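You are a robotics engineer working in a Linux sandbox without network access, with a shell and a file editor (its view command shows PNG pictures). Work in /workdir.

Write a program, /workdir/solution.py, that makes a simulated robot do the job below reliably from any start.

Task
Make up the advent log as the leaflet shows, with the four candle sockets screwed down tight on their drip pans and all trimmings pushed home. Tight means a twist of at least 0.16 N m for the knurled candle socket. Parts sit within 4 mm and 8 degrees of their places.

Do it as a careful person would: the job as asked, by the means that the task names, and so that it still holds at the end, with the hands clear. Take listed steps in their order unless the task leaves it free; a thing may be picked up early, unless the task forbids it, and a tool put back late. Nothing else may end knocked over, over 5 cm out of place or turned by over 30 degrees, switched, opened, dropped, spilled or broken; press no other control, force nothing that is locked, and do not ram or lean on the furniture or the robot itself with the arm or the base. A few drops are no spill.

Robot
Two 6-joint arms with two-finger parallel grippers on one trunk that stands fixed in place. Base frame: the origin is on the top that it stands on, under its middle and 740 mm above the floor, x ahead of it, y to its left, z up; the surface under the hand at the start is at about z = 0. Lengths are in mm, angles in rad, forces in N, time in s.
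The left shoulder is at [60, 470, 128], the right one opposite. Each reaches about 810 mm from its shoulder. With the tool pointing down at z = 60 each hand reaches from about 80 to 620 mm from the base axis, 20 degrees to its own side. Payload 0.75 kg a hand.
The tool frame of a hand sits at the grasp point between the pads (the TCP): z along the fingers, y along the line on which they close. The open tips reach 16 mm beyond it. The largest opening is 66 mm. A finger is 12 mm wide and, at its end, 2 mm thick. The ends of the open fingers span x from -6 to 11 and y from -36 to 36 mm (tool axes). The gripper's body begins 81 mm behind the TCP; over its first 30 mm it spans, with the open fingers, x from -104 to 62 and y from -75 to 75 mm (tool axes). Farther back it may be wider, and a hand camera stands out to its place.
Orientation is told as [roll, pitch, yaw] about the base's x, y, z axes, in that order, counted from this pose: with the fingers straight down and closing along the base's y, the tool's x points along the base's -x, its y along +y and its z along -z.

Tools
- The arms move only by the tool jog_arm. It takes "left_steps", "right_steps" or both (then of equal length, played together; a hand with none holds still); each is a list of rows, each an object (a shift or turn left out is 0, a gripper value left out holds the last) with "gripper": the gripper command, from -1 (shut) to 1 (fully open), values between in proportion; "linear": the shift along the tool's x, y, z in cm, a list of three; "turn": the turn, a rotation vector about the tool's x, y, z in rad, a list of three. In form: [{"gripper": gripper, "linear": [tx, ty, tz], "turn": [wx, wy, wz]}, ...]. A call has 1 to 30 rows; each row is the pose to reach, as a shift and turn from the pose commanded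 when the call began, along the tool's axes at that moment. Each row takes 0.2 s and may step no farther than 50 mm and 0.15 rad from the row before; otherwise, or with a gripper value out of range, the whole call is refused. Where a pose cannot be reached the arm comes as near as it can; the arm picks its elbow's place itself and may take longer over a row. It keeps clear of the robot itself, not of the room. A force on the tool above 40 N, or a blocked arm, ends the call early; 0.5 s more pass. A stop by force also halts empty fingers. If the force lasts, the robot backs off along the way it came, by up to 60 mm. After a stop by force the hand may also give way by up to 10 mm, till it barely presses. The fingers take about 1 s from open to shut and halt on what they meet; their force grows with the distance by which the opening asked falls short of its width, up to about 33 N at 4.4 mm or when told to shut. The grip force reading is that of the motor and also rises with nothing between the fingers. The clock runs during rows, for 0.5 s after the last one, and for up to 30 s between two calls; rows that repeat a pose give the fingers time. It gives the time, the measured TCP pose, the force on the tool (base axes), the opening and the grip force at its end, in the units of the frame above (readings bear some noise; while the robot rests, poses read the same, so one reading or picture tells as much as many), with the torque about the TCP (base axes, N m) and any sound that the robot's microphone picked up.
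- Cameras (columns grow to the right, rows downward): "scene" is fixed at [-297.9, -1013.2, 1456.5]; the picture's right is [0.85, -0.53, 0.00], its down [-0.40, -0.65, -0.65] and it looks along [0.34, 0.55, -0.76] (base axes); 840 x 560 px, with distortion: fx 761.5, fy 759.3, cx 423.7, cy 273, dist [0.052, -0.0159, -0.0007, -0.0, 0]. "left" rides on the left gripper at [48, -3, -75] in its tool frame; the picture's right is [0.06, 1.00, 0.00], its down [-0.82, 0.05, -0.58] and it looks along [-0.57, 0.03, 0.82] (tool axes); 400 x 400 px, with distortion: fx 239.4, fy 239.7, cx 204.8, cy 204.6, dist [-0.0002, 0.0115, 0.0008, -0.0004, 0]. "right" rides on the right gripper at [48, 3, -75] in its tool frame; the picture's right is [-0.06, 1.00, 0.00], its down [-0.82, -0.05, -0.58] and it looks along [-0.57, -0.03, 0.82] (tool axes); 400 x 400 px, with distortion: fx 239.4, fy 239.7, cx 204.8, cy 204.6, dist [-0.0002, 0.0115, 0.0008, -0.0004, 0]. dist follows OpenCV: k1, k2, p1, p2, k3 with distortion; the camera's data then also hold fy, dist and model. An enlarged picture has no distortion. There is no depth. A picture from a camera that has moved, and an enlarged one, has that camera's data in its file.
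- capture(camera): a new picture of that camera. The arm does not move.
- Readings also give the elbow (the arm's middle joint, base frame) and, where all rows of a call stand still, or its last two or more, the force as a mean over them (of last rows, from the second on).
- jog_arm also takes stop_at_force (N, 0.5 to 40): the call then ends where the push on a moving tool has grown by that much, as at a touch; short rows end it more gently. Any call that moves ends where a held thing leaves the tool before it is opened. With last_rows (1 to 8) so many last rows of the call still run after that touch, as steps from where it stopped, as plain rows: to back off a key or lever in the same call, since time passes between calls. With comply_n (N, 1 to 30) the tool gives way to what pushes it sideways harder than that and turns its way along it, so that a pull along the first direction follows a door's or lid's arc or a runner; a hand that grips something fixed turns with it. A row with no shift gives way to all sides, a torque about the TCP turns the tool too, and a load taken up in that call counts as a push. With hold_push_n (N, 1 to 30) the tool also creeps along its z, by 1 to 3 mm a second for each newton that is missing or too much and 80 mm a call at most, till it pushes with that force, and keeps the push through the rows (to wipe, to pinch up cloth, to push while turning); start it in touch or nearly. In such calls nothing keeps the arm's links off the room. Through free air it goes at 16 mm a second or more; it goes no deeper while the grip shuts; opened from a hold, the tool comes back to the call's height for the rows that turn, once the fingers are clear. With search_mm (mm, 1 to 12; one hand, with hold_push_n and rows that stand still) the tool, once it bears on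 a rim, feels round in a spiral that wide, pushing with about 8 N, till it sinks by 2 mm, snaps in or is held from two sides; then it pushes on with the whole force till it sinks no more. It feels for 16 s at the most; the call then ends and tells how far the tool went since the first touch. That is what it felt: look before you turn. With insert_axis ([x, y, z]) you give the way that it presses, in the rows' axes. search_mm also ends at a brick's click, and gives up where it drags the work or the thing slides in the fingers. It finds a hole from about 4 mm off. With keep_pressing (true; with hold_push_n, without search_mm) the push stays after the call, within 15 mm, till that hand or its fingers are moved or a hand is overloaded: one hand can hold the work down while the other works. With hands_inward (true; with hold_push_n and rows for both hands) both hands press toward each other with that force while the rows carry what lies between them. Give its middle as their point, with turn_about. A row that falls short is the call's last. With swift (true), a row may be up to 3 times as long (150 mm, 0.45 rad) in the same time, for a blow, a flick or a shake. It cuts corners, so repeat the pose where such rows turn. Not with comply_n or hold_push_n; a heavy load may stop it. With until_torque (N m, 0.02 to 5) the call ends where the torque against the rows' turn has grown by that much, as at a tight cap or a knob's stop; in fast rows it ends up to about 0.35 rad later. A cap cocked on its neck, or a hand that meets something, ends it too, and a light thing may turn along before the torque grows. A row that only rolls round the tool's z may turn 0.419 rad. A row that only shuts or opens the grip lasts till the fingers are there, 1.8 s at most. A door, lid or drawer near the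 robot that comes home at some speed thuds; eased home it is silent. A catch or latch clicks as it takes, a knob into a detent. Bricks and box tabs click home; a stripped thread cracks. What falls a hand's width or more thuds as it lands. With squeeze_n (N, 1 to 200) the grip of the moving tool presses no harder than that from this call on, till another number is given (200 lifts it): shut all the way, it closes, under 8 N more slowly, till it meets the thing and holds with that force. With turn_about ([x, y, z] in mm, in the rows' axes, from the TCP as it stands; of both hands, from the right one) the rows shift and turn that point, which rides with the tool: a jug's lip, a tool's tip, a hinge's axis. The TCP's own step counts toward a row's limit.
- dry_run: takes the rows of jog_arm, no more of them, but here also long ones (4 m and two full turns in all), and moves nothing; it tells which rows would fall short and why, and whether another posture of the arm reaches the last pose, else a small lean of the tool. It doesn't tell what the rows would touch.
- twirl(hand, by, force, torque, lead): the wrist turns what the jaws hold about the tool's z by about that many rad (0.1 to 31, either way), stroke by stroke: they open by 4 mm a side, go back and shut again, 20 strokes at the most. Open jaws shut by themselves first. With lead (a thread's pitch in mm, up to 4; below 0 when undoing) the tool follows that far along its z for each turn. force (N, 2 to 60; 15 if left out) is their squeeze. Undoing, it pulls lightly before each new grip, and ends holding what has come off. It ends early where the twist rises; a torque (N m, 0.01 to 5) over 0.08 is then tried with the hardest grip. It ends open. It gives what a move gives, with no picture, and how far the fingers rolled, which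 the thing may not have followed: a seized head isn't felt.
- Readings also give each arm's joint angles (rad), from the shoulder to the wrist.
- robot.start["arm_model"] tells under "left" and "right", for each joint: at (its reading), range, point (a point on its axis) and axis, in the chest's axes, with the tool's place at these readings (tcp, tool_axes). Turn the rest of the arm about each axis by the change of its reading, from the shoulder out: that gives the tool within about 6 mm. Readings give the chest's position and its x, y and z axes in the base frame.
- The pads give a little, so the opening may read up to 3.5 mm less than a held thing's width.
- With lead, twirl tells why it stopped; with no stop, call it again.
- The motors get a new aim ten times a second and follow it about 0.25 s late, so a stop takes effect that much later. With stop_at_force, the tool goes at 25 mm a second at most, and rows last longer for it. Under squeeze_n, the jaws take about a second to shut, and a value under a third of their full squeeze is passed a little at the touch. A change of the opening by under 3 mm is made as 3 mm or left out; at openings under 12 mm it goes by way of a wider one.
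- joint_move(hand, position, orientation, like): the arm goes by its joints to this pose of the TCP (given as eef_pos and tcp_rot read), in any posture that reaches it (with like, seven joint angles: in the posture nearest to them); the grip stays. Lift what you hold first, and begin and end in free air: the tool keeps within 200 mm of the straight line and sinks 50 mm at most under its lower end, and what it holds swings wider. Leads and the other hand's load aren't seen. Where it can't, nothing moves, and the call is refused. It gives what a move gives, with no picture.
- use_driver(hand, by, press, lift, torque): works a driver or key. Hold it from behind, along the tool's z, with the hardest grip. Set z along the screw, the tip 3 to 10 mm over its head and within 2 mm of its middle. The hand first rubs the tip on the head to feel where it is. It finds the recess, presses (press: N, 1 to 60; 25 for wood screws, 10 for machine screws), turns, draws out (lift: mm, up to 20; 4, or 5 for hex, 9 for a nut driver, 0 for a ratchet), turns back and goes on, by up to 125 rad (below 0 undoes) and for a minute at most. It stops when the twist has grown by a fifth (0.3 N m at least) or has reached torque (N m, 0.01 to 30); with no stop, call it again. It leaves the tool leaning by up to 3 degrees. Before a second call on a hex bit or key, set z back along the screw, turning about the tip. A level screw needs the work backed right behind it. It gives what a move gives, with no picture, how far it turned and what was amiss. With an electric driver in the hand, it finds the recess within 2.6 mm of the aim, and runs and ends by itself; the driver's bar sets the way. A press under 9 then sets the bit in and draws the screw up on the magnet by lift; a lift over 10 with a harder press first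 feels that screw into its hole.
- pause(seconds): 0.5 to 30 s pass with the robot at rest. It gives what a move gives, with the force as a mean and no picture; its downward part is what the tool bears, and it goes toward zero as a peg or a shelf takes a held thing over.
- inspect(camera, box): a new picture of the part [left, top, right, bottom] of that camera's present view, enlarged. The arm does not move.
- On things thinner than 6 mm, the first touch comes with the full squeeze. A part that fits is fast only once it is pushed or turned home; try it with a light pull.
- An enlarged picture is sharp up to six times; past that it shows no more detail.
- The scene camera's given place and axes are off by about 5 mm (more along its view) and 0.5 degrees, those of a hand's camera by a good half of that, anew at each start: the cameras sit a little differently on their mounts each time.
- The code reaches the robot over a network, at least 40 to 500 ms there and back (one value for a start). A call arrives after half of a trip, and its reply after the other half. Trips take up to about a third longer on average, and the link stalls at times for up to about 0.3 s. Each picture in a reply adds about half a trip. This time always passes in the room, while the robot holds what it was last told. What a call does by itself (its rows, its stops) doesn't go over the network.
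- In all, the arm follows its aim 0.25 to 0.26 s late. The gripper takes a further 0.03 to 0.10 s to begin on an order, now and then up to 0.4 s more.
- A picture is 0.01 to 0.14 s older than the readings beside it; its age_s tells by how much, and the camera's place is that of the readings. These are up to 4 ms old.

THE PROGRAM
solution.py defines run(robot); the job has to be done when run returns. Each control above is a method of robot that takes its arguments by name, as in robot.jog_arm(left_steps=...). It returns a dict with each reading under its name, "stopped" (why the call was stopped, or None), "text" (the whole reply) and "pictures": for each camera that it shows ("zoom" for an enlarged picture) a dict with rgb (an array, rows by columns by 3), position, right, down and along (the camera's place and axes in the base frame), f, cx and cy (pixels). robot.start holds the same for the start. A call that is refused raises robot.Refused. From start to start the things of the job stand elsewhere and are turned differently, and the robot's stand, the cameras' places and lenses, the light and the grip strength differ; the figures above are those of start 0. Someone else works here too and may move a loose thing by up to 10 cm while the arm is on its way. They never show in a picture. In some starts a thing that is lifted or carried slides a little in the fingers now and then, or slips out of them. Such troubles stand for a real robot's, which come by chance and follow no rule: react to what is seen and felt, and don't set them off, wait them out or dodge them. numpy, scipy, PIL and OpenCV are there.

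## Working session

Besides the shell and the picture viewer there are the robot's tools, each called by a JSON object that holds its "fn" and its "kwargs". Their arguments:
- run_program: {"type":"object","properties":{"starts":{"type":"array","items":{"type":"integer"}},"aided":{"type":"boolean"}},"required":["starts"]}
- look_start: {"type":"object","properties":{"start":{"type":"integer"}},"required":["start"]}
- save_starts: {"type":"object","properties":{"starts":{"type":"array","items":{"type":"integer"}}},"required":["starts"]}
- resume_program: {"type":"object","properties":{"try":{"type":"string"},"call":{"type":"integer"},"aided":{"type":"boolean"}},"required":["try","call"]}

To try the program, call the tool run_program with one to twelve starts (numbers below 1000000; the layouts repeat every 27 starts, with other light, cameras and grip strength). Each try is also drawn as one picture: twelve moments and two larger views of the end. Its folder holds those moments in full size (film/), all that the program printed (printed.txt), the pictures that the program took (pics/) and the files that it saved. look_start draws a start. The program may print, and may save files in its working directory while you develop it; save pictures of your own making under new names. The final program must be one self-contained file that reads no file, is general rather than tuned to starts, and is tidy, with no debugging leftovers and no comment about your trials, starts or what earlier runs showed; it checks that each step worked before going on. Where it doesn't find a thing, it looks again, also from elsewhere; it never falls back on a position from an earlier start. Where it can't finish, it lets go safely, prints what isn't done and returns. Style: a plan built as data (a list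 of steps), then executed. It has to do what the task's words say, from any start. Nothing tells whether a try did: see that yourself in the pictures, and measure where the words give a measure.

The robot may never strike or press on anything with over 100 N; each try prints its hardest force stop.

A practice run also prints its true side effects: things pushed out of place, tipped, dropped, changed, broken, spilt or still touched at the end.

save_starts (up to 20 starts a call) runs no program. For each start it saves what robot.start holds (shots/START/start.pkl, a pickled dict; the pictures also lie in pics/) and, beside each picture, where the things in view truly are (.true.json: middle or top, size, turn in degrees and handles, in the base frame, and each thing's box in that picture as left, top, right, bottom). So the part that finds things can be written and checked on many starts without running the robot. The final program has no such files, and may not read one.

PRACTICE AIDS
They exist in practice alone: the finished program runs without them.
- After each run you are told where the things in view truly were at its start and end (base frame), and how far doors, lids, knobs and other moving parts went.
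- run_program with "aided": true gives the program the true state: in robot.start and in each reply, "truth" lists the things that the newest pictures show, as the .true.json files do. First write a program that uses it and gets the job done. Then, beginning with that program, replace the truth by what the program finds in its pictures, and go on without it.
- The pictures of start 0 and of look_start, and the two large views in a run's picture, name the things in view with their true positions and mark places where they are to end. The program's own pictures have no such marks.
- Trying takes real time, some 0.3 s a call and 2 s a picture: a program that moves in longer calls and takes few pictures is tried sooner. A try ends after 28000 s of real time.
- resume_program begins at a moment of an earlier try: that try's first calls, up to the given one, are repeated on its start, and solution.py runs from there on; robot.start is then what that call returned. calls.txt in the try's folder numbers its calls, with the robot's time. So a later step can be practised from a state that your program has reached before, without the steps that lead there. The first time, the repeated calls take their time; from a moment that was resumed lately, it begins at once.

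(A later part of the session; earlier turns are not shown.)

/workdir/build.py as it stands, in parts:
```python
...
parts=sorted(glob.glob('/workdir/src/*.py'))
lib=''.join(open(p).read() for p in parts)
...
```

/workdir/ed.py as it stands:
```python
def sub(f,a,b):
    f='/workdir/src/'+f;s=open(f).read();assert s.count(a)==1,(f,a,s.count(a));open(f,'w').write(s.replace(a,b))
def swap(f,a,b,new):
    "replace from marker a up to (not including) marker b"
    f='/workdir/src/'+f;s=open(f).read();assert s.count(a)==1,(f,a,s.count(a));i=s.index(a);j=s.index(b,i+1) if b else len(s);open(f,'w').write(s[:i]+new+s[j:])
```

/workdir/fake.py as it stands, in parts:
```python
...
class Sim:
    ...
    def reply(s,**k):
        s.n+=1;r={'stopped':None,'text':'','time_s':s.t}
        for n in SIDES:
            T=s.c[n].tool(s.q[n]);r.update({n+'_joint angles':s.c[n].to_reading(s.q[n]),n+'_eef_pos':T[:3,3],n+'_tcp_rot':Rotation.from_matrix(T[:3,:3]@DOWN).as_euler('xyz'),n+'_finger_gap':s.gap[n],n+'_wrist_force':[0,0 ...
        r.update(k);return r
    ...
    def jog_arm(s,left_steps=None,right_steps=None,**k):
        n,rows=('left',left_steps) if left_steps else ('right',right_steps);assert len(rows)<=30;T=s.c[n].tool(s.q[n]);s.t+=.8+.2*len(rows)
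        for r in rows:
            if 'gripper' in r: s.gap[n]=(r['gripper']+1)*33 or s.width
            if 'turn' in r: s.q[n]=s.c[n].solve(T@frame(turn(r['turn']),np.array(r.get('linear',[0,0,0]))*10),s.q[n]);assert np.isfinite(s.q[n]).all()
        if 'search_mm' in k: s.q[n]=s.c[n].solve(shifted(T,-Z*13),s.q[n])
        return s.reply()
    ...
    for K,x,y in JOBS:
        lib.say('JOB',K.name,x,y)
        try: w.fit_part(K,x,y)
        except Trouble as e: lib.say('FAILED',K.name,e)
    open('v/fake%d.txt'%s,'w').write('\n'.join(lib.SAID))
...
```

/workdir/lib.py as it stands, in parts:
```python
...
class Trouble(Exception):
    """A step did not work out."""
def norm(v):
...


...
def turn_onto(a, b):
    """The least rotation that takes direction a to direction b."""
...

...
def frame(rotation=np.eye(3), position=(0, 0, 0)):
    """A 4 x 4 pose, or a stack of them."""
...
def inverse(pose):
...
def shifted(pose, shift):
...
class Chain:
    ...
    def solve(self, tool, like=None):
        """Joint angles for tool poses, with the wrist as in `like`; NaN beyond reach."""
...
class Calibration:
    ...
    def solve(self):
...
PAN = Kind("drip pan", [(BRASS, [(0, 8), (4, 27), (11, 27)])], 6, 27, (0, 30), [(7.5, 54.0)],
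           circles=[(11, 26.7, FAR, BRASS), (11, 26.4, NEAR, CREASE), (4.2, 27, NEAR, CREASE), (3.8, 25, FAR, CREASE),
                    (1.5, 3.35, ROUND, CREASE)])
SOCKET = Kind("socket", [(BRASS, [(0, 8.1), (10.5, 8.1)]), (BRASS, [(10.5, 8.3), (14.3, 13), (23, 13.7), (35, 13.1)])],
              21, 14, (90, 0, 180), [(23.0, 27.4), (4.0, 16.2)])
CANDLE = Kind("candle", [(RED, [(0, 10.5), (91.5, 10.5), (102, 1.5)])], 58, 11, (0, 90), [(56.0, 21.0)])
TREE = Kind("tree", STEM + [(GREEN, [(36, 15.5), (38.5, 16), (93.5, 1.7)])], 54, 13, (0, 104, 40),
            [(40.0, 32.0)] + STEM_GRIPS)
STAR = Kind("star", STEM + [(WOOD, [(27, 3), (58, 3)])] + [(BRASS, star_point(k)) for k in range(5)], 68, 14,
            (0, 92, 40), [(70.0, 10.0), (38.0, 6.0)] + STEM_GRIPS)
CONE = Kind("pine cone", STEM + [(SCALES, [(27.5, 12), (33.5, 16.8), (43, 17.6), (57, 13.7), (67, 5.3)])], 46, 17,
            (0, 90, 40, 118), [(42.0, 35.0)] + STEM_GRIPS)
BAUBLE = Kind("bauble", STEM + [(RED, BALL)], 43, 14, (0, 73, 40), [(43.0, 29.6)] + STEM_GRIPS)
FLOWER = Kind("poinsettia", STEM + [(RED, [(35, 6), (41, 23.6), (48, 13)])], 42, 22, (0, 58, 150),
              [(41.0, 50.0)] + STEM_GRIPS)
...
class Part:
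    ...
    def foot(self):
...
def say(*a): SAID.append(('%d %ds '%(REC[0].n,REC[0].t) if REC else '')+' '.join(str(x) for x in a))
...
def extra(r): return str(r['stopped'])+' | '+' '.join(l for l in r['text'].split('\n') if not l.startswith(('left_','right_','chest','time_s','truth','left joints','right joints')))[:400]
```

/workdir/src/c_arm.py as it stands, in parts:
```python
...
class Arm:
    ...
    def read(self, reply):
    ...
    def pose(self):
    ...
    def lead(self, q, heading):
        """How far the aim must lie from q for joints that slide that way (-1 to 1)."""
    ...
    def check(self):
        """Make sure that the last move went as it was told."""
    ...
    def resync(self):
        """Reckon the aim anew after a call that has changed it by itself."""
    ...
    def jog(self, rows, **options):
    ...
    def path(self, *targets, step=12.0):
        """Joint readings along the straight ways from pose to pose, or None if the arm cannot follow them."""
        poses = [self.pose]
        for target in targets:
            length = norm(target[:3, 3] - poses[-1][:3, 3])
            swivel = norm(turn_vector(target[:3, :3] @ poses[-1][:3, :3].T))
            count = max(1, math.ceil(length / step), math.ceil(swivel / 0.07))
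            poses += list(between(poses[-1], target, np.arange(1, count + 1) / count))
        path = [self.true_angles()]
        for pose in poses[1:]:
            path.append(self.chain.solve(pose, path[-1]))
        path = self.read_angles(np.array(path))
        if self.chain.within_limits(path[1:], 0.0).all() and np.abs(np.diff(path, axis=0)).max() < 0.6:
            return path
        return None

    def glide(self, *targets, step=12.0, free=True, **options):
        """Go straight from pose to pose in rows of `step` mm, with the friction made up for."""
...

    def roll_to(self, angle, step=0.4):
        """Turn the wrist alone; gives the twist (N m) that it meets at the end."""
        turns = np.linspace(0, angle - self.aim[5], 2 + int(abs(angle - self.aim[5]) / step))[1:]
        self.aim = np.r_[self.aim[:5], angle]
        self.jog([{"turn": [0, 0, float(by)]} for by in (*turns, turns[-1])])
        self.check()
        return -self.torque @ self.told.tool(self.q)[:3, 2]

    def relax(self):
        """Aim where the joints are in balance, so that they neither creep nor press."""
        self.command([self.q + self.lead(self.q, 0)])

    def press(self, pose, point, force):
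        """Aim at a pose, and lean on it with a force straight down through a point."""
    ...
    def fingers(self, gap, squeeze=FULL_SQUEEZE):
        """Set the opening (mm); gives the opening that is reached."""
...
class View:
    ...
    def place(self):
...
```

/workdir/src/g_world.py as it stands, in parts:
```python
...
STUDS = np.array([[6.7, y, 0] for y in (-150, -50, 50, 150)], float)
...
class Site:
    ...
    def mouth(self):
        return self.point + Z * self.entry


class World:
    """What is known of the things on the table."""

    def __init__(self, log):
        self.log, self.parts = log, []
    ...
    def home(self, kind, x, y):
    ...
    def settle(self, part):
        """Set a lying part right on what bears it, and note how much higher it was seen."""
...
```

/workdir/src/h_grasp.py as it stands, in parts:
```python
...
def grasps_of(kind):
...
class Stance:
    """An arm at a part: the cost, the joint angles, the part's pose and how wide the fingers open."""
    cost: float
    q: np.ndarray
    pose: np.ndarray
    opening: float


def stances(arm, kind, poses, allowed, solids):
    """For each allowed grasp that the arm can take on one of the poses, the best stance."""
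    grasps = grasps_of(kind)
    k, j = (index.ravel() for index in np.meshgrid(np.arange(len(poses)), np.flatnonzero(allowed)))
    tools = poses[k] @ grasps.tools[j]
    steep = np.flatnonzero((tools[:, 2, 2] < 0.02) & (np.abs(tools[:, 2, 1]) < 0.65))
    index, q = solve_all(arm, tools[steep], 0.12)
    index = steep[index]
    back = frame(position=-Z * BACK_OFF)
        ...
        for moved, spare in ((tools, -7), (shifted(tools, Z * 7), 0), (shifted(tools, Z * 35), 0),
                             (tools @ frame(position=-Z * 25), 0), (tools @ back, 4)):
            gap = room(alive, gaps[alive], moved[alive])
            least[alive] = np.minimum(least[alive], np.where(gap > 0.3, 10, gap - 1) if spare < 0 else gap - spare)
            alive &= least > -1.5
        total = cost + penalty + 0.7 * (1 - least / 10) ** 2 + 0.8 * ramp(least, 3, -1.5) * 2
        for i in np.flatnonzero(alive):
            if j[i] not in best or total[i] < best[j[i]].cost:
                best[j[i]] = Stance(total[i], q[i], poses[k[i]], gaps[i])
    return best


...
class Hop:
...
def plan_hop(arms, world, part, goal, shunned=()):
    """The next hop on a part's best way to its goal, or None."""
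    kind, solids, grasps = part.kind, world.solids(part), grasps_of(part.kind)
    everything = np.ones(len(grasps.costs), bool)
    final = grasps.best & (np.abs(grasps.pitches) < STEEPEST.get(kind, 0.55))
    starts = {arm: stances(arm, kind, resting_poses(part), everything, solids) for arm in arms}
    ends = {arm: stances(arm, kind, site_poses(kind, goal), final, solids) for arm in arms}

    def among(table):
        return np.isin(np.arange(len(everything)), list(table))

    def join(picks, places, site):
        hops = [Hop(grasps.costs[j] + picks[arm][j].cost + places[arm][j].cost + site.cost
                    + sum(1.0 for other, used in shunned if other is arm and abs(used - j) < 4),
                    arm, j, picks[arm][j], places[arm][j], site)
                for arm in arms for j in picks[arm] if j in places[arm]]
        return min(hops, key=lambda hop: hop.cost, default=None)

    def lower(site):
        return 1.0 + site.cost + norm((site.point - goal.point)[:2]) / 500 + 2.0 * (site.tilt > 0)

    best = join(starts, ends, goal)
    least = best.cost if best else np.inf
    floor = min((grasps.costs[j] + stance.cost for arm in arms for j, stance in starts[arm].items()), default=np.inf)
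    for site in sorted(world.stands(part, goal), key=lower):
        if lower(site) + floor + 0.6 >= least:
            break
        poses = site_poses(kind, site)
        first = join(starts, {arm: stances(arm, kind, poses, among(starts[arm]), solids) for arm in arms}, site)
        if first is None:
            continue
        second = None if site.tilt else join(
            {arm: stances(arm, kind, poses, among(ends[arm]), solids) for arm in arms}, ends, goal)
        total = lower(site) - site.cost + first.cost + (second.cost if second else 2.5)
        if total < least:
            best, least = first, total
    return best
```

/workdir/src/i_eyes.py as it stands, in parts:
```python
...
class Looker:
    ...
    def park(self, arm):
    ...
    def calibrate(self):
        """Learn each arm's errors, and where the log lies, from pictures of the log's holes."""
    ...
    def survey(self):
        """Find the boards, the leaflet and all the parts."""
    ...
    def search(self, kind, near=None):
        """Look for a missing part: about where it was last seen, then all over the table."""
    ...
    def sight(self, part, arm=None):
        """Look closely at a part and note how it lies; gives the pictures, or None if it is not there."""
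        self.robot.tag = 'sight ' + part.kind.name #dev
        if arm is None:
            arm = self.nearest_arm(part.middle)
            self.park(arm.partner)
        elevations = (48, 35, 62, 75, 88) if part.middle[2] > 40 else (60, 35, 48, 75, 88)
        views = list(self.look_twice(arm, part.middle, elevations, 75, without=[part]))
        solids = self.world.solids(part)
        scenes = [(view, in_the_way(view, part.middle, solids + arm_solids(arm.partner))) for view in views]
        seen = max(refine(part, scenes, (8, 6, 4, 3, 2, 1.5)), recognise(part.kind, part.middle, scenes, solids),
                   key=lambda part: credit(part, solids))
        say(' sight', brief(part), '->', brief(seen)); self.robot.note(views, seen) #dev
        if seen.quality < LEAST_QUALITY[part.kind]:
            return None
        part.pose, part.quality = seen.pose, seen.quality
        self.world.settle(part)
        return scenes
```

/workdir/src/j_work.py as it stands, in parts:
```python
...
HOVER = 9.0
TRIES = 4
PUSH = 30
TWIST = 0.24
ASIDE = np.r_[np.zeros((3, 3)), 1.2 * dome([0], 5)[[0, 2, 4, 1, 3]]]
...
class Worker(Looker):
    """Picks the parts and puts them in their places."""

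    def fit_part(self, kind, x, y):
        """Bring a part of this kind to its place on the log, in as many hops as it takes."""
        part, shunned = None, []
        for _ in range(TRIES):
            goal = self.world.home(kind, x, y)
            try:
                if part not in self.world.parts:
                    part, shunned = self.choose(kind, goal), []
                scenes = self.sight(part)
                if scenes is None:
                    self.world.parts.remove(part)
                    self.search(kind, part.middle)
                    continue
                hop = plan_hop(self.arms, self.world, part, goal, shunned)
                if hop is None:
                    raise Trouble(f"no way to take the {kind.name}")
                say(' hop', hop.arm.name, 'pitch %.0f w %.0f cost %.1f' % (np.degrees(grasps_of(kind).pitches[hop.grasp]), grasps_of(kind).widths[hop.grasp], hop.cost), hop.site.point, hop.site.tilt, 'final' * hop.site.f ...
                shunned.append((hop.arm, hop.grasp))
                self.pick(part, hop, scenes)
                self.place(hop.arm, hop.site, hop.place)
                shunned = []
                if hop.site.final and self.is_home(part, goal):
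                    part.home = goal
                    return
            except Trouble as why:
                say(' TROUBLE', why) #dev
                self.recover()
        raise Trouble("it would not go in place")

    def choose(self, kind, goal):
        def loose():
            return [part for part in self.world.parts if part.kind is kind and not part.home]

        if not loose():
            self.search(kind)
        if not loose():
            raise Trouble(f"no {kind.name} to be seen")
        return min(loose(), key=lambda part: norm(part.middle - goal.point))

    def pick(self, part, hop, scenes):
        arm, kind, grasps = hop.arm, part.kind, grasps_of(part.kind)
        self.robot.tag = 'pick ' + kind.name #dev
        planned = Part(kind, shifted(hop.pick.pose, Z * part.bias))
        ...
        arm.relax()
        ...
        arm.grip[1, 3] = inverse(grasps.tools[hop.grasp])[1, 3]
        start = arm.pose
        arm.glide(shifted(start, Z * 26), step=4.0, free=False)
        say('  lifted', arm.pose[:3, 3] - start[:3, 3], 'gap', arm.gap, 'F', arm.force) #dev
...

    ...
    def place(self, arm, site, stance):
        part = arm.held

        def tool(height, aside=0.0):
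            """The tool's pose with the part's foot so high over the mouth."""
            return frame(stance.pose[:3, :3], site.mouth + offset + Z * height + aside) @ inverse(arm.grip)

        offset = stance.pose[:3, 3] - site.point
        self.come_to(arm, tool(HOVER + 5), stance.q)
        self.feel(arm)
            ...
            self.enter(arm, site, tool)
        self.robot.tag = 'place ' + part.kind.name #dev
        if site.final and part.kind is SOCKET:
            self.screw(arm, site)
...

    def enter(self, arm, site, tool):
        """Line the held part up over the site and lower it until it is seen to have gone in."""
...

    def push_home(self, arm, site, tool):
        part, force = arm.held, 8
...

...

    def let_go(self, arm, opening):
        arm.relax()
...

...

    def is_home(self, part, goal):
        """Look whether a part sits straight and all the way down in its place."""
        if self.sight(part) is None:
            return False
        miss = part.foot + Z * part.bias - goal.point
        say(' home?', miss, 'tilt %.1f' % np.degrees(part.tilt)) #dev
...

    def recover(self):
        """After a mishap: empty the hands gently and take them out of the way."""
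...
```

View /workdir/v/a.png

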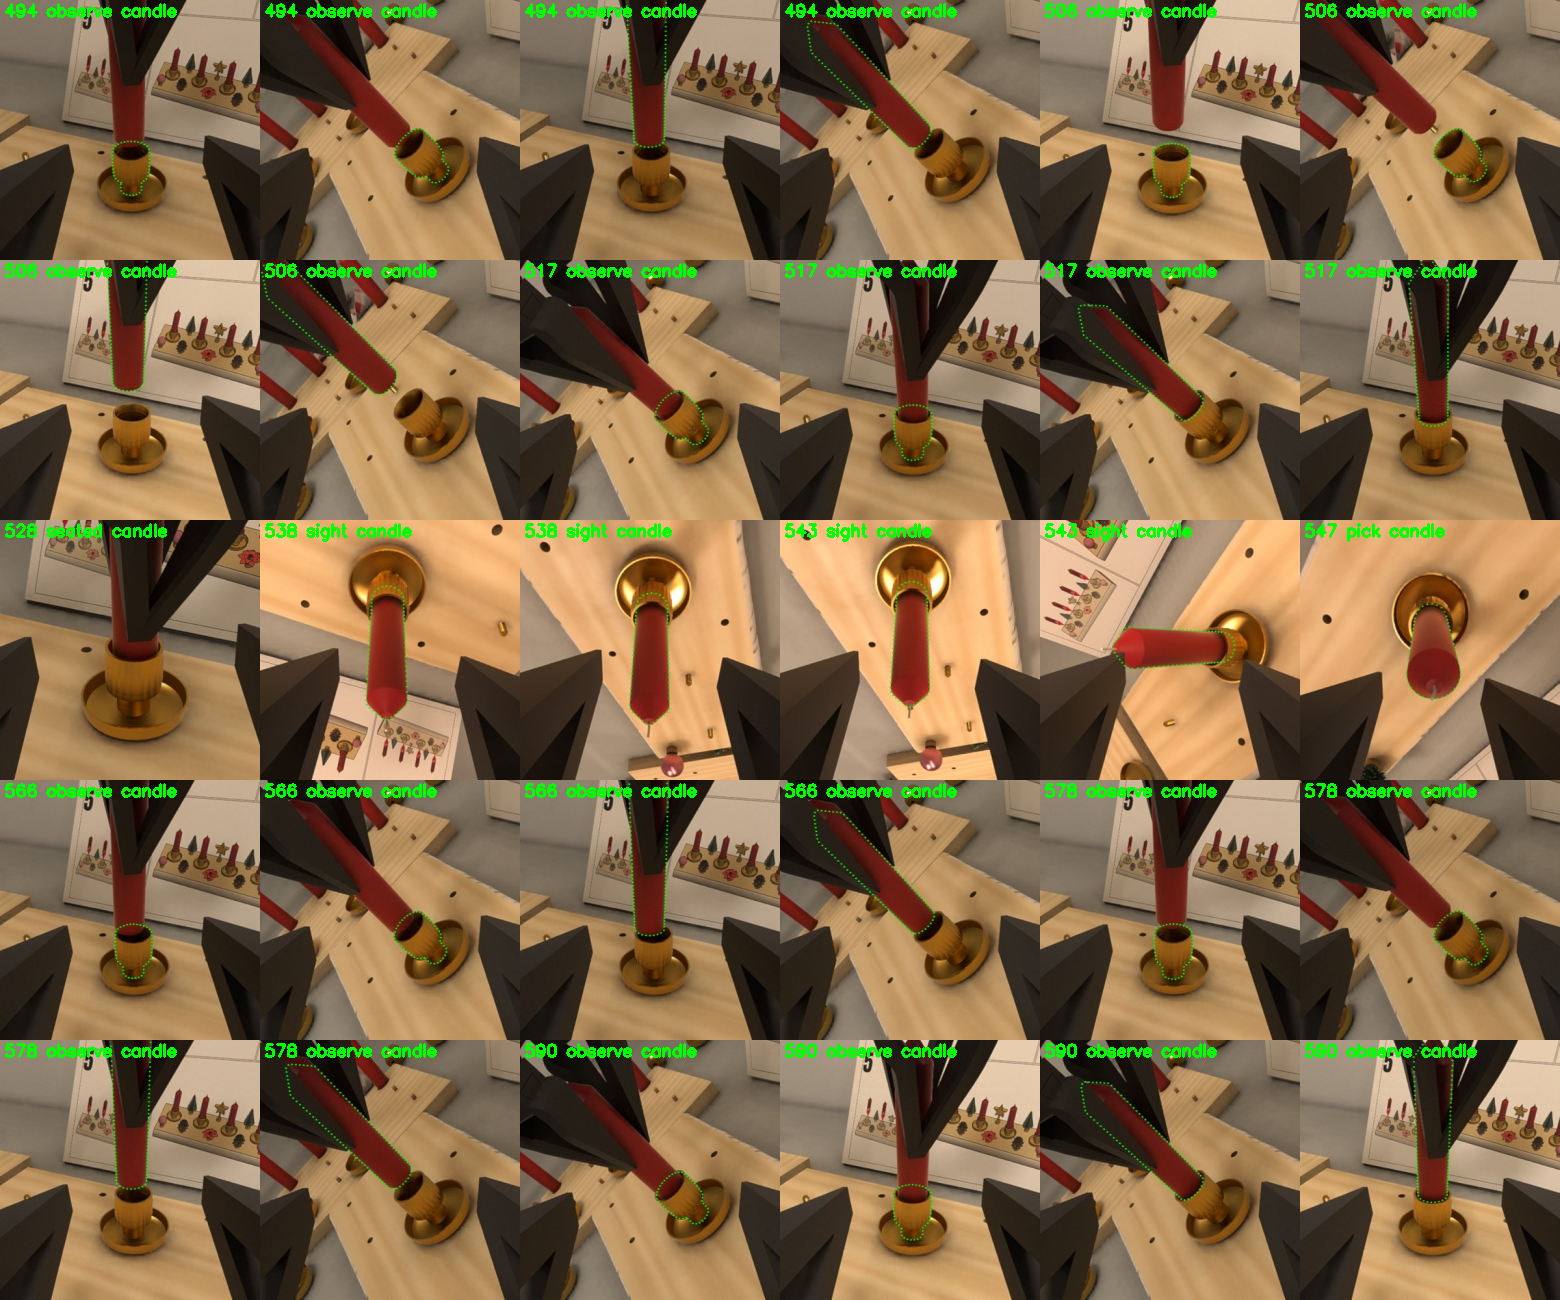

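```bash
cd /workdir; python3 - <<'E'
from ed import *
swap('c_arm.py','    def roll_to(','    def relax(','''    def roll_to(self, angle, step=0.4, **options):
        """Turn the wrist alone; tells whether it got there without a stop on torque."""
        while abs(angle - self.aim[5]) > 1e-6:
            by = np.clip(angle - self.aim[5], -29 * step, 29 * step)
            self.aim = self.aim + by * np.eye(6)[5]
            self.jog([{"turn": [0, 0, float(t)]} for t in np.linspace(0, by, 2 + int(abs(by) / step))[1:]], **options)
            if self.reply["stopped"] and options:
                say('  roll stop', extra(self.reply), 'aim-q', np.degrees(self.aim - self.q), 'lead', np.degrees(self.lead(self.q, 0))) #dev
                self.resync()
                return False
            self.check()
        return True

    @property
    def twist(self):
        """The torque against a turn of the wrist (N m)."""
        return -self.torque @ self.told.tool(self.q)[:3, 2]

''')
swap('j_work.py','    def fit_part(','    def choose(','''    def fit_all(self, jobs):
        """Do jobs whose order is free, and come back to those that fail; gives those that are left."""
        for _ in range(ROUNDS):
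            jobs = [job for job in jobs if not self.fit_part(*job)]
        return jobs

    def fit_part(self, kind, x, y):
        """Bring a part of this kind to its place on the log, in as many hops as it takes; tells whether it is there."""
        say('JOB', kind.name, x, y) #dev
        part, shunned, fastened = None, [], False
        for _ in range(TRIES):
            try:
                if part not in self.world.parts:
                    part, shunned, fastened = self.choose(kind, self.world.home(kind, x, y)), [], False
                if not self.sight(part):
                    self.world.parts.remove(part)
                    self.search(kind, part.middle)
                    continue
                goal = self.world.home(kind, x, y)
                say(' home?', part.foot + Z * part.bias - goal.point, 'tilt %.1f' % np.degrees(part.tilt)) if fastened else 0 #dev
                if fastened and goal.holds(part, 6.0):
                    part.home = goal
                    return True
                hop, fastened = plan_hop(self.arms, self.world, part, goal, shunned), False
                if hop is None:
                    say(' NO HOP') #dev
                    return False
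                say(' hop', hop.arm.name, 'pitch %.0f w %.0f cost %.1f' % (np.degrees(grasps_of(kind).pitches[hop.grasp]), grasps_of(kind).widths[hop.grasp], hop.cost), hop.site.point, hop.site.tilt, 'final' * hop.site.final) #dev
                shunned.append((hop.arm, hop.grasp))
                self.make_hop(part, hop, goal.holds(part, goal.entry - 3))
                shunned, fastened = [], hop.site.final
            except Trouble as why:
                say(' TROUBLE', why) #dev
                self.recover()
        return False

    def make_hop(self, part, hop, seated):
        """Take a part to a site and, if that is its last one, fasten it. What is seated already is not lifted."""
        arm, site = hop.arm, hop.site
        self.grasp(part, hop)
        if not (seated and site.final):
            self.lift(arm)
            self.place(arm, site, hop.place)
        try:
            self.robot.tag = 'place ' + part.kind.name #dev
            if site.final and part.kind is SOCKET:
                self.screw(arm)
            elif site.final and part.kind is not PAN:
                self.push_home(arm, site)
        finally:
            self.let_go(arm, hop.place.opening)
            part.pose = frame(hop.place.pose[:3, :3], site.point + hop.place.pose[:3, 3] - hop.planned)
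        self.park(arm.partner)

''')
sub('j_work.py','    def pick(self, part, hop, scenes):\n','    def grasp(self, part, hop):\n        """Look at a part from just before it, and close the fingers on it."""\n')
sub('j_work.py','''        start = arm.pose
        arm.glide(shifted(start, Z * 26)''','''
    def lift(self, arm):
        start = arm.pose
        arm.glide(shifted(start, Z * 26)''')
swap('j_work.py',"        self.robot.tag = 'place ' + part.kind.name #dev\n        if site.final and part.kind is SOCKET:",'    def enter(','\n')
sub('j_work.py','''        part = arm.held

        def tool(height, aside=0.0):
            """The tool's pose with the part's foot so high over the mouth."""
            return frame(stance.pose[:3, :3], site.mouth + offset + Z * height + aside) @ inverse(arm.grip)

        offset = stance.pose[:3, 3] - site.point
''','''        def tool(height, aside=0.0):
            """The tool's pose with the part's foot so high over the mouth."""
            return shifted(stance.pose, site.mouth + Z * height + aside) @ inverse(arm.grip)

''')
sub('j_work.py','frame(hop.place.pose[:3, :3], site.point + hop.place.pose[:3, 3] - hop.planned)','shifted(hop.place.pose, site.point)')
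sub('h_grasp.py','''                best[j[i]] = Stance(total[i], q[i], poses[k[i]], gaps[i])''','''                best[j[i]] = Stance(total[i], q[i], shifted(poses[k[i]], -origin), gaps[i])''')
sub('h_grasp.py','def stances(arm, kind, poses, allowed, solids):','def stances(arm, kind, poses, allowed, solids, origin=0.0):')
sub('h_grasp.py','the part\'s pose and how wide','the part\'s pose (from the site, if any) and how wide')
sub('h_grasp.py','final, solids) for arm','final, solids, goal.point) for arm')
sub('h_grasp.py','among(starts[arm]), solids) for arm in arms}, site)','among(starts[arm]), solids, site.point)\n                              for arm in arms}, site)')
sub('h_grasp.py','''    least = best.cost if best else np.inf
''','''    if best and goal.holds(part, goal.entry - 3):
        return best
    least = best.cost if best else np.inf
''')
sub('g_world.py','''        return self.point + Z * self.entry
''','''        return self.point + Z * self.entry

    def holds(self, part, slack):
        """Whether a part stands straight in this place, at most so many mm too high."""
        x, y, z = part.foot + Z * part.bias - self.point
        return math.hypot(x, y) < 7 and z < slack and part.tilt < 0.12
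''')
swap('j_work.py','    def push_home(','    def let_go(','''    def push_home(self, arm, site):
        """Push the held part down, harder and harder, until it sinks no more."""
        part, force = arm.held, 8
        upright = turn_onto(part.axis, Z) @ part.pose[:3, :3]
        for _ in range(10):
            start = part.foot.copy()
            arm.press(frame(upright, (*site.point[:2], start[2] - 3)) @ inverse(arm.grip), start, force)
            sunk = (start - part.foot)[2]
            say('  press', force, part.foot - site.point, 'F', arm.force, 'gap', arm.gap, 'click' * ('click' in arm.reply['text'])) #dev
            if (sunk < 1 and arm.force[2] > PUSH - 3) or norm(arm.force) > 30 or (part.foot - site.point)[2] < -3:
                return
            force += np.clip(PUSH - arm.force[2], -3, 7) * (sunk < 3)

    def screw(self, arm):
        """Run a socket down its thread, stroke by stroke, until it takes the twist."""
        def st(*a): say('  screw', *a, 'q6 %.3f' % arm.q[5], 'T %.3f' % arm.twist, 'lag %.2f' % np.degrees(arm.aim[5] - arm.q[5]), arm.pose[:3, 3] - p0, 'gap', arm.gap, [t['centre'] for t in self.robot.truth if norm(t['centre'] - p0) < 45], 'CRACK' * ('crack' in arm.reply['text'])) #dev
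        p0 = arm.pose[:3, 3] #dev
        arm.relax()
        self.park(arm.partner)
        low, high = arm.chain.low[5] + 0.3, arm.chain.high[5] - 0.8
        st('from') #dev
        for _ in range(STROKES):
            free = arm.roll_to(high, 0.12, until_torque=0.1)
            st('stroke', free) #dev
            if not free:
                for _ in range(25):
                    arm.roll_to(arm.aim[5] + 0.02)
                    st('step') #dev
                    if arm.twist > (TWIST if arm.side < 0 else 0.7):
                        arm.relax(); st('relaxed') #dev
                        return
            arm.fingers(arm.width + 10)
            arm.roll_to(low)
            arm.fingers(0)
        raise Trouble("the socket does not get tight")

''')
swap('j_work.py','    def is_home(','    def recover(','')
sub('j_work.py','TRIES = 4\nPUSH = 30\nTWIST = 0.24','ROUNDS, TRIES, STROKES = 1, 6, 9\nPUSH = 25\nTWIST = 0.3')
sub('i_eyes.py','gives the pictures, or None if it is not there.','tells whether it is there.')
sub('i_eyes.py','''            return None
        part.pose, part.quality''','''            return False
        part.pose, part.quality''')
sub('i_eyes.py','''        self.world.settle(part)
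        return scenes''','''        self.world.settle(part)
        return True''')
open('/workdir/src/k_plan.py','w').write('''

# --------------------------------------------------------------------- plan

BACK_ROW = [(TREE, 50, 100), (STAR, 50, 0), (TREE, 50, -100)]
FRONT_ROW = [(BAUBLE, -50, 178), (CONE, -50, 100), (FLOWER, -50, 0), (CONE, -50, -100), (BAUBLE, -50, -178)]

# The leaflet's steps, each with its jobs: a kind of part and its place on the log.
PLAN = [
    ("lay the drip pans over the studs", [(PAN, x, y) for x, y, _ in STUDS]),
    ("screw the sockets down tight", [(SOCKET, x, y) for x, y, _ in STUDS]),
    ("push the trimmings home", BACK_ROW + FRONT_ROW),
    ("stand the candles in the sockets", [(CANDLE, x, y) for x, y, _ in STUDS]),
]


def run(robot):
    worker, steps = Worker(robot), list(PLAN)
    try:
        worker.calibrate()
        worker.survey()
        while steps:
            left = worker.fit_all(steps[0][1])
            if left:
                raise Trouble("not in place: " + ", ".join(f"{kind.name} at ({x:.0f}, {y:.0f})" for kind, x, y in left))
            steps.pop(0)
    except Trouble as why:
        print(f"Stopped; {why}. Not done: {'; '.join(title for title, _ in steps)}.")
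    worker.recover()
''')
E
cat > y5.py <<'E'
def dev(robot):
    w=Worker(robot);w.calibrate();w.survey()
    for job in [(PAN,6.7,50),(SOCKET,6.7,50),(PAN,6.7,-50),(SOCKET,6.7,-50),(CANDLE,6.7,-50)]:
        if not w.fit_part(*job): say('FAILED');break
E
python3 - <<'E'
s=open('/workdir/fake.py').read()
s=s.replace("""        lib.say('JOB',K.name,x,y)
        try: w.fit_part(K,x,y)
        except Trouble as e: lib.say('FAILED',K.name,e)""","""        if not w.fit_part(K,x,y): lib.say('FAILED',K.name)""").replace("[0,0,.3]","[0,0,.8]").replace("if 'search_mm' in k: s.q[n]=s.c[n].solve(shifted(T,-Z*13),s.q[n])","if 'until_torque' in k: return s.reply(stopped='torque')")
open('/workdir/fake.py','w').write(s)
E
python3 build.py y5.py; python3 fake.py 0 5 7 2>&1 | tail -8
```

```text
5 calls 1190 t 2349 cpu 30 {}
7 calls 1631 t 2982 cpu 61 {'FAILED drip pan': 2, 'TROUBLE no candle to be seen': 6, 'FAILED candle': 1}
```

{"fn": "run_program", "kwargs": {"starts": [2,5,13], "aided": true}}

```text
start 2: the program ran to its end; ended at 909 s after 527 calls; force stops 0; side effects: ad cup is still touched; picture: runs/020_start2/film.png
truly, at the start (base frame, mm): brass drip pan middle [262.0, 289.0, 24.0], turned -90.0 degrees; red advent candle middle [262.0, 413.0, 56.0], turned -90.0 degrees; brass drip pan middle [240.0, 98.0, 6.0], turned 128.0 degrees; red advent candle middle [330.0, 413.0, 56.0], turned -90.0 degrees; brass drip pan middle [552.0, 298.0, 6.0], turned 148.0 degrees; red advent candle middle [398.0, 413.0, 56.0], turned -90.0 degrees; brass drip pan middle [227.0, 199.0, 6.0], turned 65.0 degrees; red advent candle middle [466.0, 413.0, 56.0], turned -90.0 degrees; mini fir tree middle [456.0, -354.0, 54.0], turned -89.0 degrees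; mini fir tree middle [387.0, -274.0, 54.0], turned -89.0 degrees; gold star pick middle [486.0, -192.0, 7.0], turned -29.0 degrees; pine cone pick middle [319.0, -275.0, 40.0], turned -89.0 degrees; pine cone pick middle [388.0, -354.0, 40.0], turned -89.0 degrees; pink bauble pick middle [202.0, -303.0, 11.0], turned -160.0 degrees; pink bauble pick middle [320.0, -355.0, 35.0], turned -89.0 degrees; poinsettia pick middle [591.0, -335.0, 25.0], turned 48.0 degrees
truly, at the end (base frame, mm): brass drip pan middle [262.0, 289.0, 24.0], turned -90.0 degrees; red advent candle middle [262.0, 413.0, 56.0], turned -90.0 degrees; brass drip pan middle [156.0, 113.0, 6.0], turned 128.0 degrees; red advent candle middle [330.0, 413.0, 56.0], turned -90.0 degrees; brass drip pan middle [552.0, 298.0, 6.0], turned 148.0 degrees; red advent candle middle [398.0, 413.0, 56.0], turned -90.0 degrees; brass drip pan middle [321.0, 76.0, 42.0], turned 76.0 degrees; red advent candle middle [466.0, 413.0, 56.0], turned -90.0 degrees; mini fir tree middle [456.0, -354.0, 54.0], turned -89.0 degrees; gold star pick middle [486.0, -192.0, 7.0], turned -29.0 degrees; pine cone pick middle [319.0, -275.0, 40.0], turned -89.0 degrees; pine cone pick middle [388.0, -354.0, 40.0], turned -89.0 degrees; pink bauble pick middle [202.0, -303.0, 11.0], turned -160.0 degrees; pink bauble pick middle [320.0, -355.0, 35.0], turned -89.0 degrees; poinsettia pick middle [591.0, -335.0, 25.0], turned 48.0 degrees; knurled candle socket middle [318.0, 77.0, 79.0], turned 40.0 degrees
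real 1044 s, cpu 59

start 5: the program ran to its end; ended at 1373 s after 1228 calls; force stops 0; side effects: tee basket was pushed out of place; picture: runs/020_start5/film.png
truly, at the start (base frame, mm): brass drip pan middle [262.0, 289.0, 24.0], turned -90.0 degrees; red advent candle middle [262.0, 413.0, 56.0], turned -90.0 degrees; brass drip pan middle [253.0, 43.0, 6.0], turned 180.0 degrees; red advent candle middle [330.0, 413.0, 56.0], turned -90.0 degrees; brass drip pan middle [212.0, 209.0, 6.0], turned 64.0 degrees; red advent candle middle [398.0, 413.0, 56.0], turned -90.0 degrees; brass drip pan middle [374.0, 272.0, 24.0], turned 79.0 degrees; red advent candle middle [466.0, 413.0, 56.0], turned -90.0 degrees; mini fir tree middle [490.0, -126.0, 14.0], turned -168.0 degrees; mini fir tree middle [385.0, -211.0, 14.0], turned 65.0 degrees; gold star pick middle [521.0, -241.0, 7.0], turned -158.0 degrees; pine cone pick middle [636.0, -296.0, 34.0], turned -24.0 degrees; pine cone pick middle [398.0, -355.0, 40.0], turned -90.0 degrees; pink bauble pick middle [195.0, -101.0, 11.0], turned 150.0 degrees; pink bauble pick middle [330.0, -355.0, 35.0], turned -90.0 degrees; poinsettia pick middle [197.0, -322.0, 25.0], turned 77.0 degrees
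truly, at the end (base frame, mm): brass drip pan middle [262.0, 289.0, 24.0], turned -90.0 degrees; red advent candle middle [262.0, 413.0, 56.0], turned -90.0 degrees; brass drip pan middle [331.0, 11.0, 41.0], turned 156.0 degrees; red advent candle middle [330.0, 413.0, 56.0], turned -90.0 degrees; brass drip pan middle [212.0, 209.0, 6.0], turned 64.0 degrees; red advent candle middle [398.0, 413.0, 56.0], turned -90.0 degrees; brass drip pan middle [374.0, 272.0, 24.0], turned 79.0 degrees; red advent candle middle [466.0, 413.0, 56.0], turned -90.0 degrees; mini fir tree middle [501.0, -122.0, 14.0], turned -171.0 degrees; mini fir tree middle [340.0, -311.0, 14.0], turned 96.0 degrees; gold star pick middle [521.0, -241.0, 7.0], turned -158.0 degrees; pine cone pick middle [636.0, -296.0, 34.0], turned -24.0 degrees; pine cone pick middle [392.0, -446.0, 40.0], turned -85.0 degrees; pink bauble pick middle [195.0, -101.0, 11.0], turned 150.0 degrees; pink bauble pick middle [325.0, -452.0, 35.0], turned -84.0 degrees; poinsettia pick middle [197.0, -322.0, 25.0], turned 77.0 degrees
real 1862 s, cpu 69

start 13: the program ran to its end; ended at 1483 s after 1047 calls; force stops 0; side effects: none; picture: runs/020_start13/film.png
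truly, at the start (base frame, mm): brass drip pan middle [252.0, 284.0, 24.0], turned -88.0 degrees; red advent candle middle [248.0, 408.0, 56.0], turned -88.0 degrees; brass drip pan middle [351.0, 274.0, 24.0], turned 40.0 degrees; red advent candle middle [316.0, 410.0, 56.0], turned -88.0 degrees; brass drip pan middle [206.0, 169.0, 6.0], turned -37.0 degrees; red advent candle middle [384.0, 412.0, 56.0], turned -88.0 degrees; brass drip pan middle [455.0, 290.0, 24.0], turned -88.0 degrees; red advent candle middle [452.0, 414.0, 56.0], turned -88.0 degrees; mini fir tree middle [445.0, -338.0, 54.0], turned -89.0 degrees; mini fir tree middle [376.0, -259.0, 54.0], turned -89.0 degrees; gold star pick middle [444.0, -258.0, 52.0], turned -89.0 degrees; pine cone pick middle [308.0, -260.0, 40.0], turned -89.0 degrees; pine cone pick middle [544.0, -378.0, 34.0], turned -87.0 degrees; pink bauble pick middle [251.0, -200.0, 11.0], turned 142.0 degrees; pink bauble pick middle [584.0, -297.0, 11.0], turned 128.0 degrees; poinsettia pick middle [241.0, -340.0, 31.0], turned -89.0 degrees
truly, at the end (base frame, mm): brass drip pan middle [248.0, 299.0, 24.0], turned -91.0 degrees; red advent candle middle [249.0, 423.0, 56.0], turned -91.0 degrees; brass drip pan middle [348.0, 293.0, 24.0], turned 37.0 degrees; red advent candle middle [317.0, 422.0, 56.0], turned -91.0 degrees; brass drip pan middle [350.0, 77.0, 41.0], turned -41.0 degrees; red advent candle middle [385.0, 421.0, 56.0], turned -91.0 degrees; brass drip pan middle [451.0, 296.0, 24.0], turned -91.0 degrees; red advent candle middle [453.0, 420.0, 56.0], turned -91.0 degrees; mini fir tree middle [445.0, -338.0, 54.0], turned -89.0 degrees; mini fir tree middle [376.0, -259.0, 54.0], turned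 -89.0 degrees; gold star pick middle [444.0, -258.0, 52.0], turned -89.0 degrees; pine cone pick middle [308.0, -260.0, 40.0], turned -89.0 degrees; pine cone pick middle [544.0, -378.0, 34.0], turned -87.0 degrees; pink bauble pick middle [251.0, -200.0, 11.0], turned 142.0 degrees; pink bauble pick middle [584.0, -297.0, 11.0], turned 128.0 degrees; poinsettia pick middle [241.0, -340.0, 31.0], turned -89.0 degrees
real 2001 s, cpu 73
```

```bash
cd /workdir; grep "screw\|TROUBLE\|roll stop\|home?" runs/020_start5/log.txt | cut -c1-260 | head -24; for s in 2 13; do echo == $s;  grep "screw\|TROUBLE" runs/020_start$s/log.txt | cut -c1-120 | head -13; done
```

```text
134 206s  home? [ 0.7 -0.3 -1.1] tilt 0.0
202 321s   screw from q6 0.067 T 0.010 lag 0.01 [-0.   0.   0.1] gap 26.2 [[384.0, 60.0, 42.0]] 
203 325s   screw stroke True q6 2.244 T 0.054 lag 0.60 [0.8 0.5 0.5] gap 26.2 [[384.0, 60.0, 42.0]] 
208 343s   screw stroke True q6 2.248 T 0.054 lag 0.39 [-0.2  0.1  1. ] gap 26.9 [[384.0, 60.0, 42.0]] 
213 358s   screw stroke True q6 2.251 T 0.022 lag 0.19 [0.1 0.2 1. ] gap 26.2 [[384.0, 60.0, 42.0]] 
218 376s   screw stroke True q6 2.250 T 0.051 lag 0.25 [0.4 0.4 1.5] gap 26.9 [[384.0, 60.0, 42.0]] 
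223 390s   roll stop stopped in row 6 (left hand): the torque grew by the amount asked; the commanded pose is now the measured one | stopped in row 6 (left hand): the torque grew by the amount asked; the commanded pose is now the measured one aim-q [-0.1 -1.4 
223 390s   screw stroke False q6 1.283 T -0.258 lag 0.01 [-0.3 -0.1  2.2] gap 26.2 [[383.0, 60.0, 42.0]] 
224 391s   screw step q6 1.282 T 0.014 lag 1.22 [-0.5 -0.2  2.2] gap 26.2 [[383.0, 60.0, 42.0]] 
225 392s   screw step q6 1.283 T 0.244 lag 2.30 [-0.5 -0.2  2.2] gap 26.2 [[383.0, 60.0, 42.0]] 
226 393s   screw step q6 1.300 T 0.274 lag 2.50 [-0.7  0.   1.9] gap 26.2 [[383.0, 60.0, 42.0]] 
227 394s   screw step q6 1.323 T 0.334 lag 2.31 [-0.7  0.1  1.9] gap 26.2 [[383.0, 60.0, 41.0]] 
228 394s   screw step q6 1.335 T 0.284 lag 2.74 [-0.7  0.1  1.9] gap 26.2 [[383.0, 60.0, 41.0]] 
229 395s   screw step q6 1.356 T 0.322 lag 2.71 [-0.5  0.2  1.9] gap 26.2 [[383.0, 60.0, 41.0]] 
230 396s   screw step q6 1.376 T 0.360 lag 2.72 [-0.5  0.3  1.9] gap 26.2 [[383.0, 60.0, 41.0]] 
231 397s   screw step q6 1.392 T 0.374 lag 2.91 [-0.4  0.3  1.9] gap 26.2 [[383.0, 60.0, 41.0]] 
232 398s   screw step q6 1.415 T 0.419 lag 2.78 [-0.4  0.3  1.9] gap 26.5 [[383.0, 60.0, 41.0]] 
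233 398s   screw step q6 1.431 T 0.405 lag 3.01 [0.1 0.7 1.9] gap 26.5 [[383.0, 60.0, 41.0]] 
234 399s   screw step q6 1.452 T 0.407 lag 2.92 [0.1 0.7 2.4] gap 26.5 [[383.0, 60.0, 41.0]] 
235 400s   screw step q6 1.473 T 0.453 lag 2.85 [0.2 0.7 2.3] gap 26.5 [[383.0, 60.0, 41.0]] 
236 401s   screw step q6 1.493 T 0.416 lag 2.90 [0.2 0.8 2.3] gap 26.5 [[383.0, 60.0, 41.0]] 
237 402s   screw step q6 1.515 T 0.434 lag 2.78 [0.6 0.8 2.3] gap 26.5 [[383.0, 60.0, 41.0]] 
238 403s   screw step q6 1.536 T 0.336 lag 2.69 [0.6 1.2 2. ] gap 26.5 [[383.0, 60.0, 41.0]] 
239 403s   screw step q6 1.560 T 0.417 lag 2.49 [0.9 1.3 2.1] gap 26.7 [[383.0, 60.0, 41.0]] 
== 2
106 189s  TROUBLE the fingers missed the drip pan
233 427s   screw from q6 0.059 T 0.044 lag 0.01 [ 0.  -0.   0.2] gap 26.3 [[385.0, 60.0, 42.0]] 
234 433s   screw stroke True q6 2.248 T 0.048 lag 0.37 [-1.4  0.1 -0.8] gap 26.3 [[385.0, 60.0, 42.0]] 
239 453s   screw stroke True q6 2.246 T 0.075 lag 0.48 [1.1 0.7 1.1] gap 27.0 [[385.0, 60.0, 42.0]] 
244 472s   screw stroke True q6 2.246 T 0.028 lag 0.50 [1.3 0.7 1.1] gap 26.3 [[385.0, 60.0, 42.0]] 
249 493s   screw stroke True q6 2.242 T 0.050 lag 0.68 [0.7 0.4 1.9] gap 27.0 [[385.0, 60.0, 42.0]] 
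254 512s   screw stroke False q6 1.446 T -0.131 lag 0.01 [0.9 1.4 2.5] gap 26.3 [[385.0, 60.0, 42.0]] 
255 513s   screw step q6 1.445 T 0.090 lag 1.24 [0.5 1.  2.5] gap 26.3 [[385.0, 60.0, 42.0]] 
256 514s   screw step q6 1.455 T 0.216 lag 1.78 [0.5 1.  2.5] gap 26.3 [[385.0, 60.0, 42.0]] 
257 515s   screw step q6 1.473 T 0.217 lag 1.91 [0.8 1.6 2.2] gap 26.3 [[385.0, 60.0, 42.0]] 
258 516s   screw step q6 1.493 T 0.239 lag 1.93 [0.9 1.5 2.2] gap 26.3 [[385.0, 60.0, 42.0]] 
259 517s   screw step q6 1.510 T 0.234 lag 2.10 [1.1 1.7 2.2] gap 26.3 [[385.0, 60.0, 42.0]] 
260 518s   screw step q6 1.534 T 0.274 lag 1.83 [1.2 1.7 2.2] gap 26.6 [[385.0, 60.0, 42.0]] 
== 13
205 365s   screw from q6 0.013 T 0.011 lag -0.02 [-0.1 -0.2  2.4] gap 26.2 [[384.0, 60.0, 42.0]] 
206 371s   screw stroke True q6 2.244 T 0.072 lag 0.62 [-2.4  2.1 -1.2] gap 26.2 [[385.0, 60.0, 42.0]] 
211 389s   screw stroke True q6 2.242 T 0.056 lag 0.71 [2.1 1.5 0.8] gap 26.6 [[385.0, 60.0, 42.0]] 
216 408s   screw stroke True q6 2.245 T 0.083 lag 0.52 [2.  1.3 1.3] gap 26.2 [[385.0, 60.0, 42.0]] 
221 426s   screw stroke True q6 2.246 T 0.027 lag 0.48 [2.5 1.5 2.3] gap 26.2 [[385.0, 60.0, 42.0]] 
225 440s   screw stroke False q6 -0.256 T -0.204 lag -0.02 [-1.4  2.9  2.7] gap 26.2 [[386.0, 59.0, 42.0]] 
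226 441s   screw step q6 -0.259 T 0.078 lag 1.28 [-1.5  3.1  2.6] gap 26.2 [[386.0, 59.0, 42.0]] 
227 442s   screw step q6 -0.248 T 0.207 lag 1.79 [-1.5  3.1  2.6] gap 26.2 [[386.0, 59.0, 42.0]] 
228 442s   screw step q6 -0.223 T 0.209 lag 1.53 [-1.3  3.3  2.6] gap 26.2 [[386.0, 59.0, 42.0]] 
229 443s   screw step q6 -0.202 T 0.225 lag 1.46 [-1.4  3.2  2.6] gap 26.2 [[386.0, 59.0, 42.0]] 
230 444s   screw step q6 -0.181 T 0.265 lag 1.37 [-1.5  3.1  2.6] gap 26.2 [[386.0, 59.0, 42.0]] 
231 445s   screw step q6 -0.169 T 0.230 lag 1.88 [-1.5  3.1  2.6] gap 26.2 [[386.0, 59.0, 42.0]] 
232 446s   screw step q6 -0.152 T 0.272 lag 2.03 [-1.3  3.4  2.6] gap 26.2 [[386.0, 59.0, 42.0]] 
```

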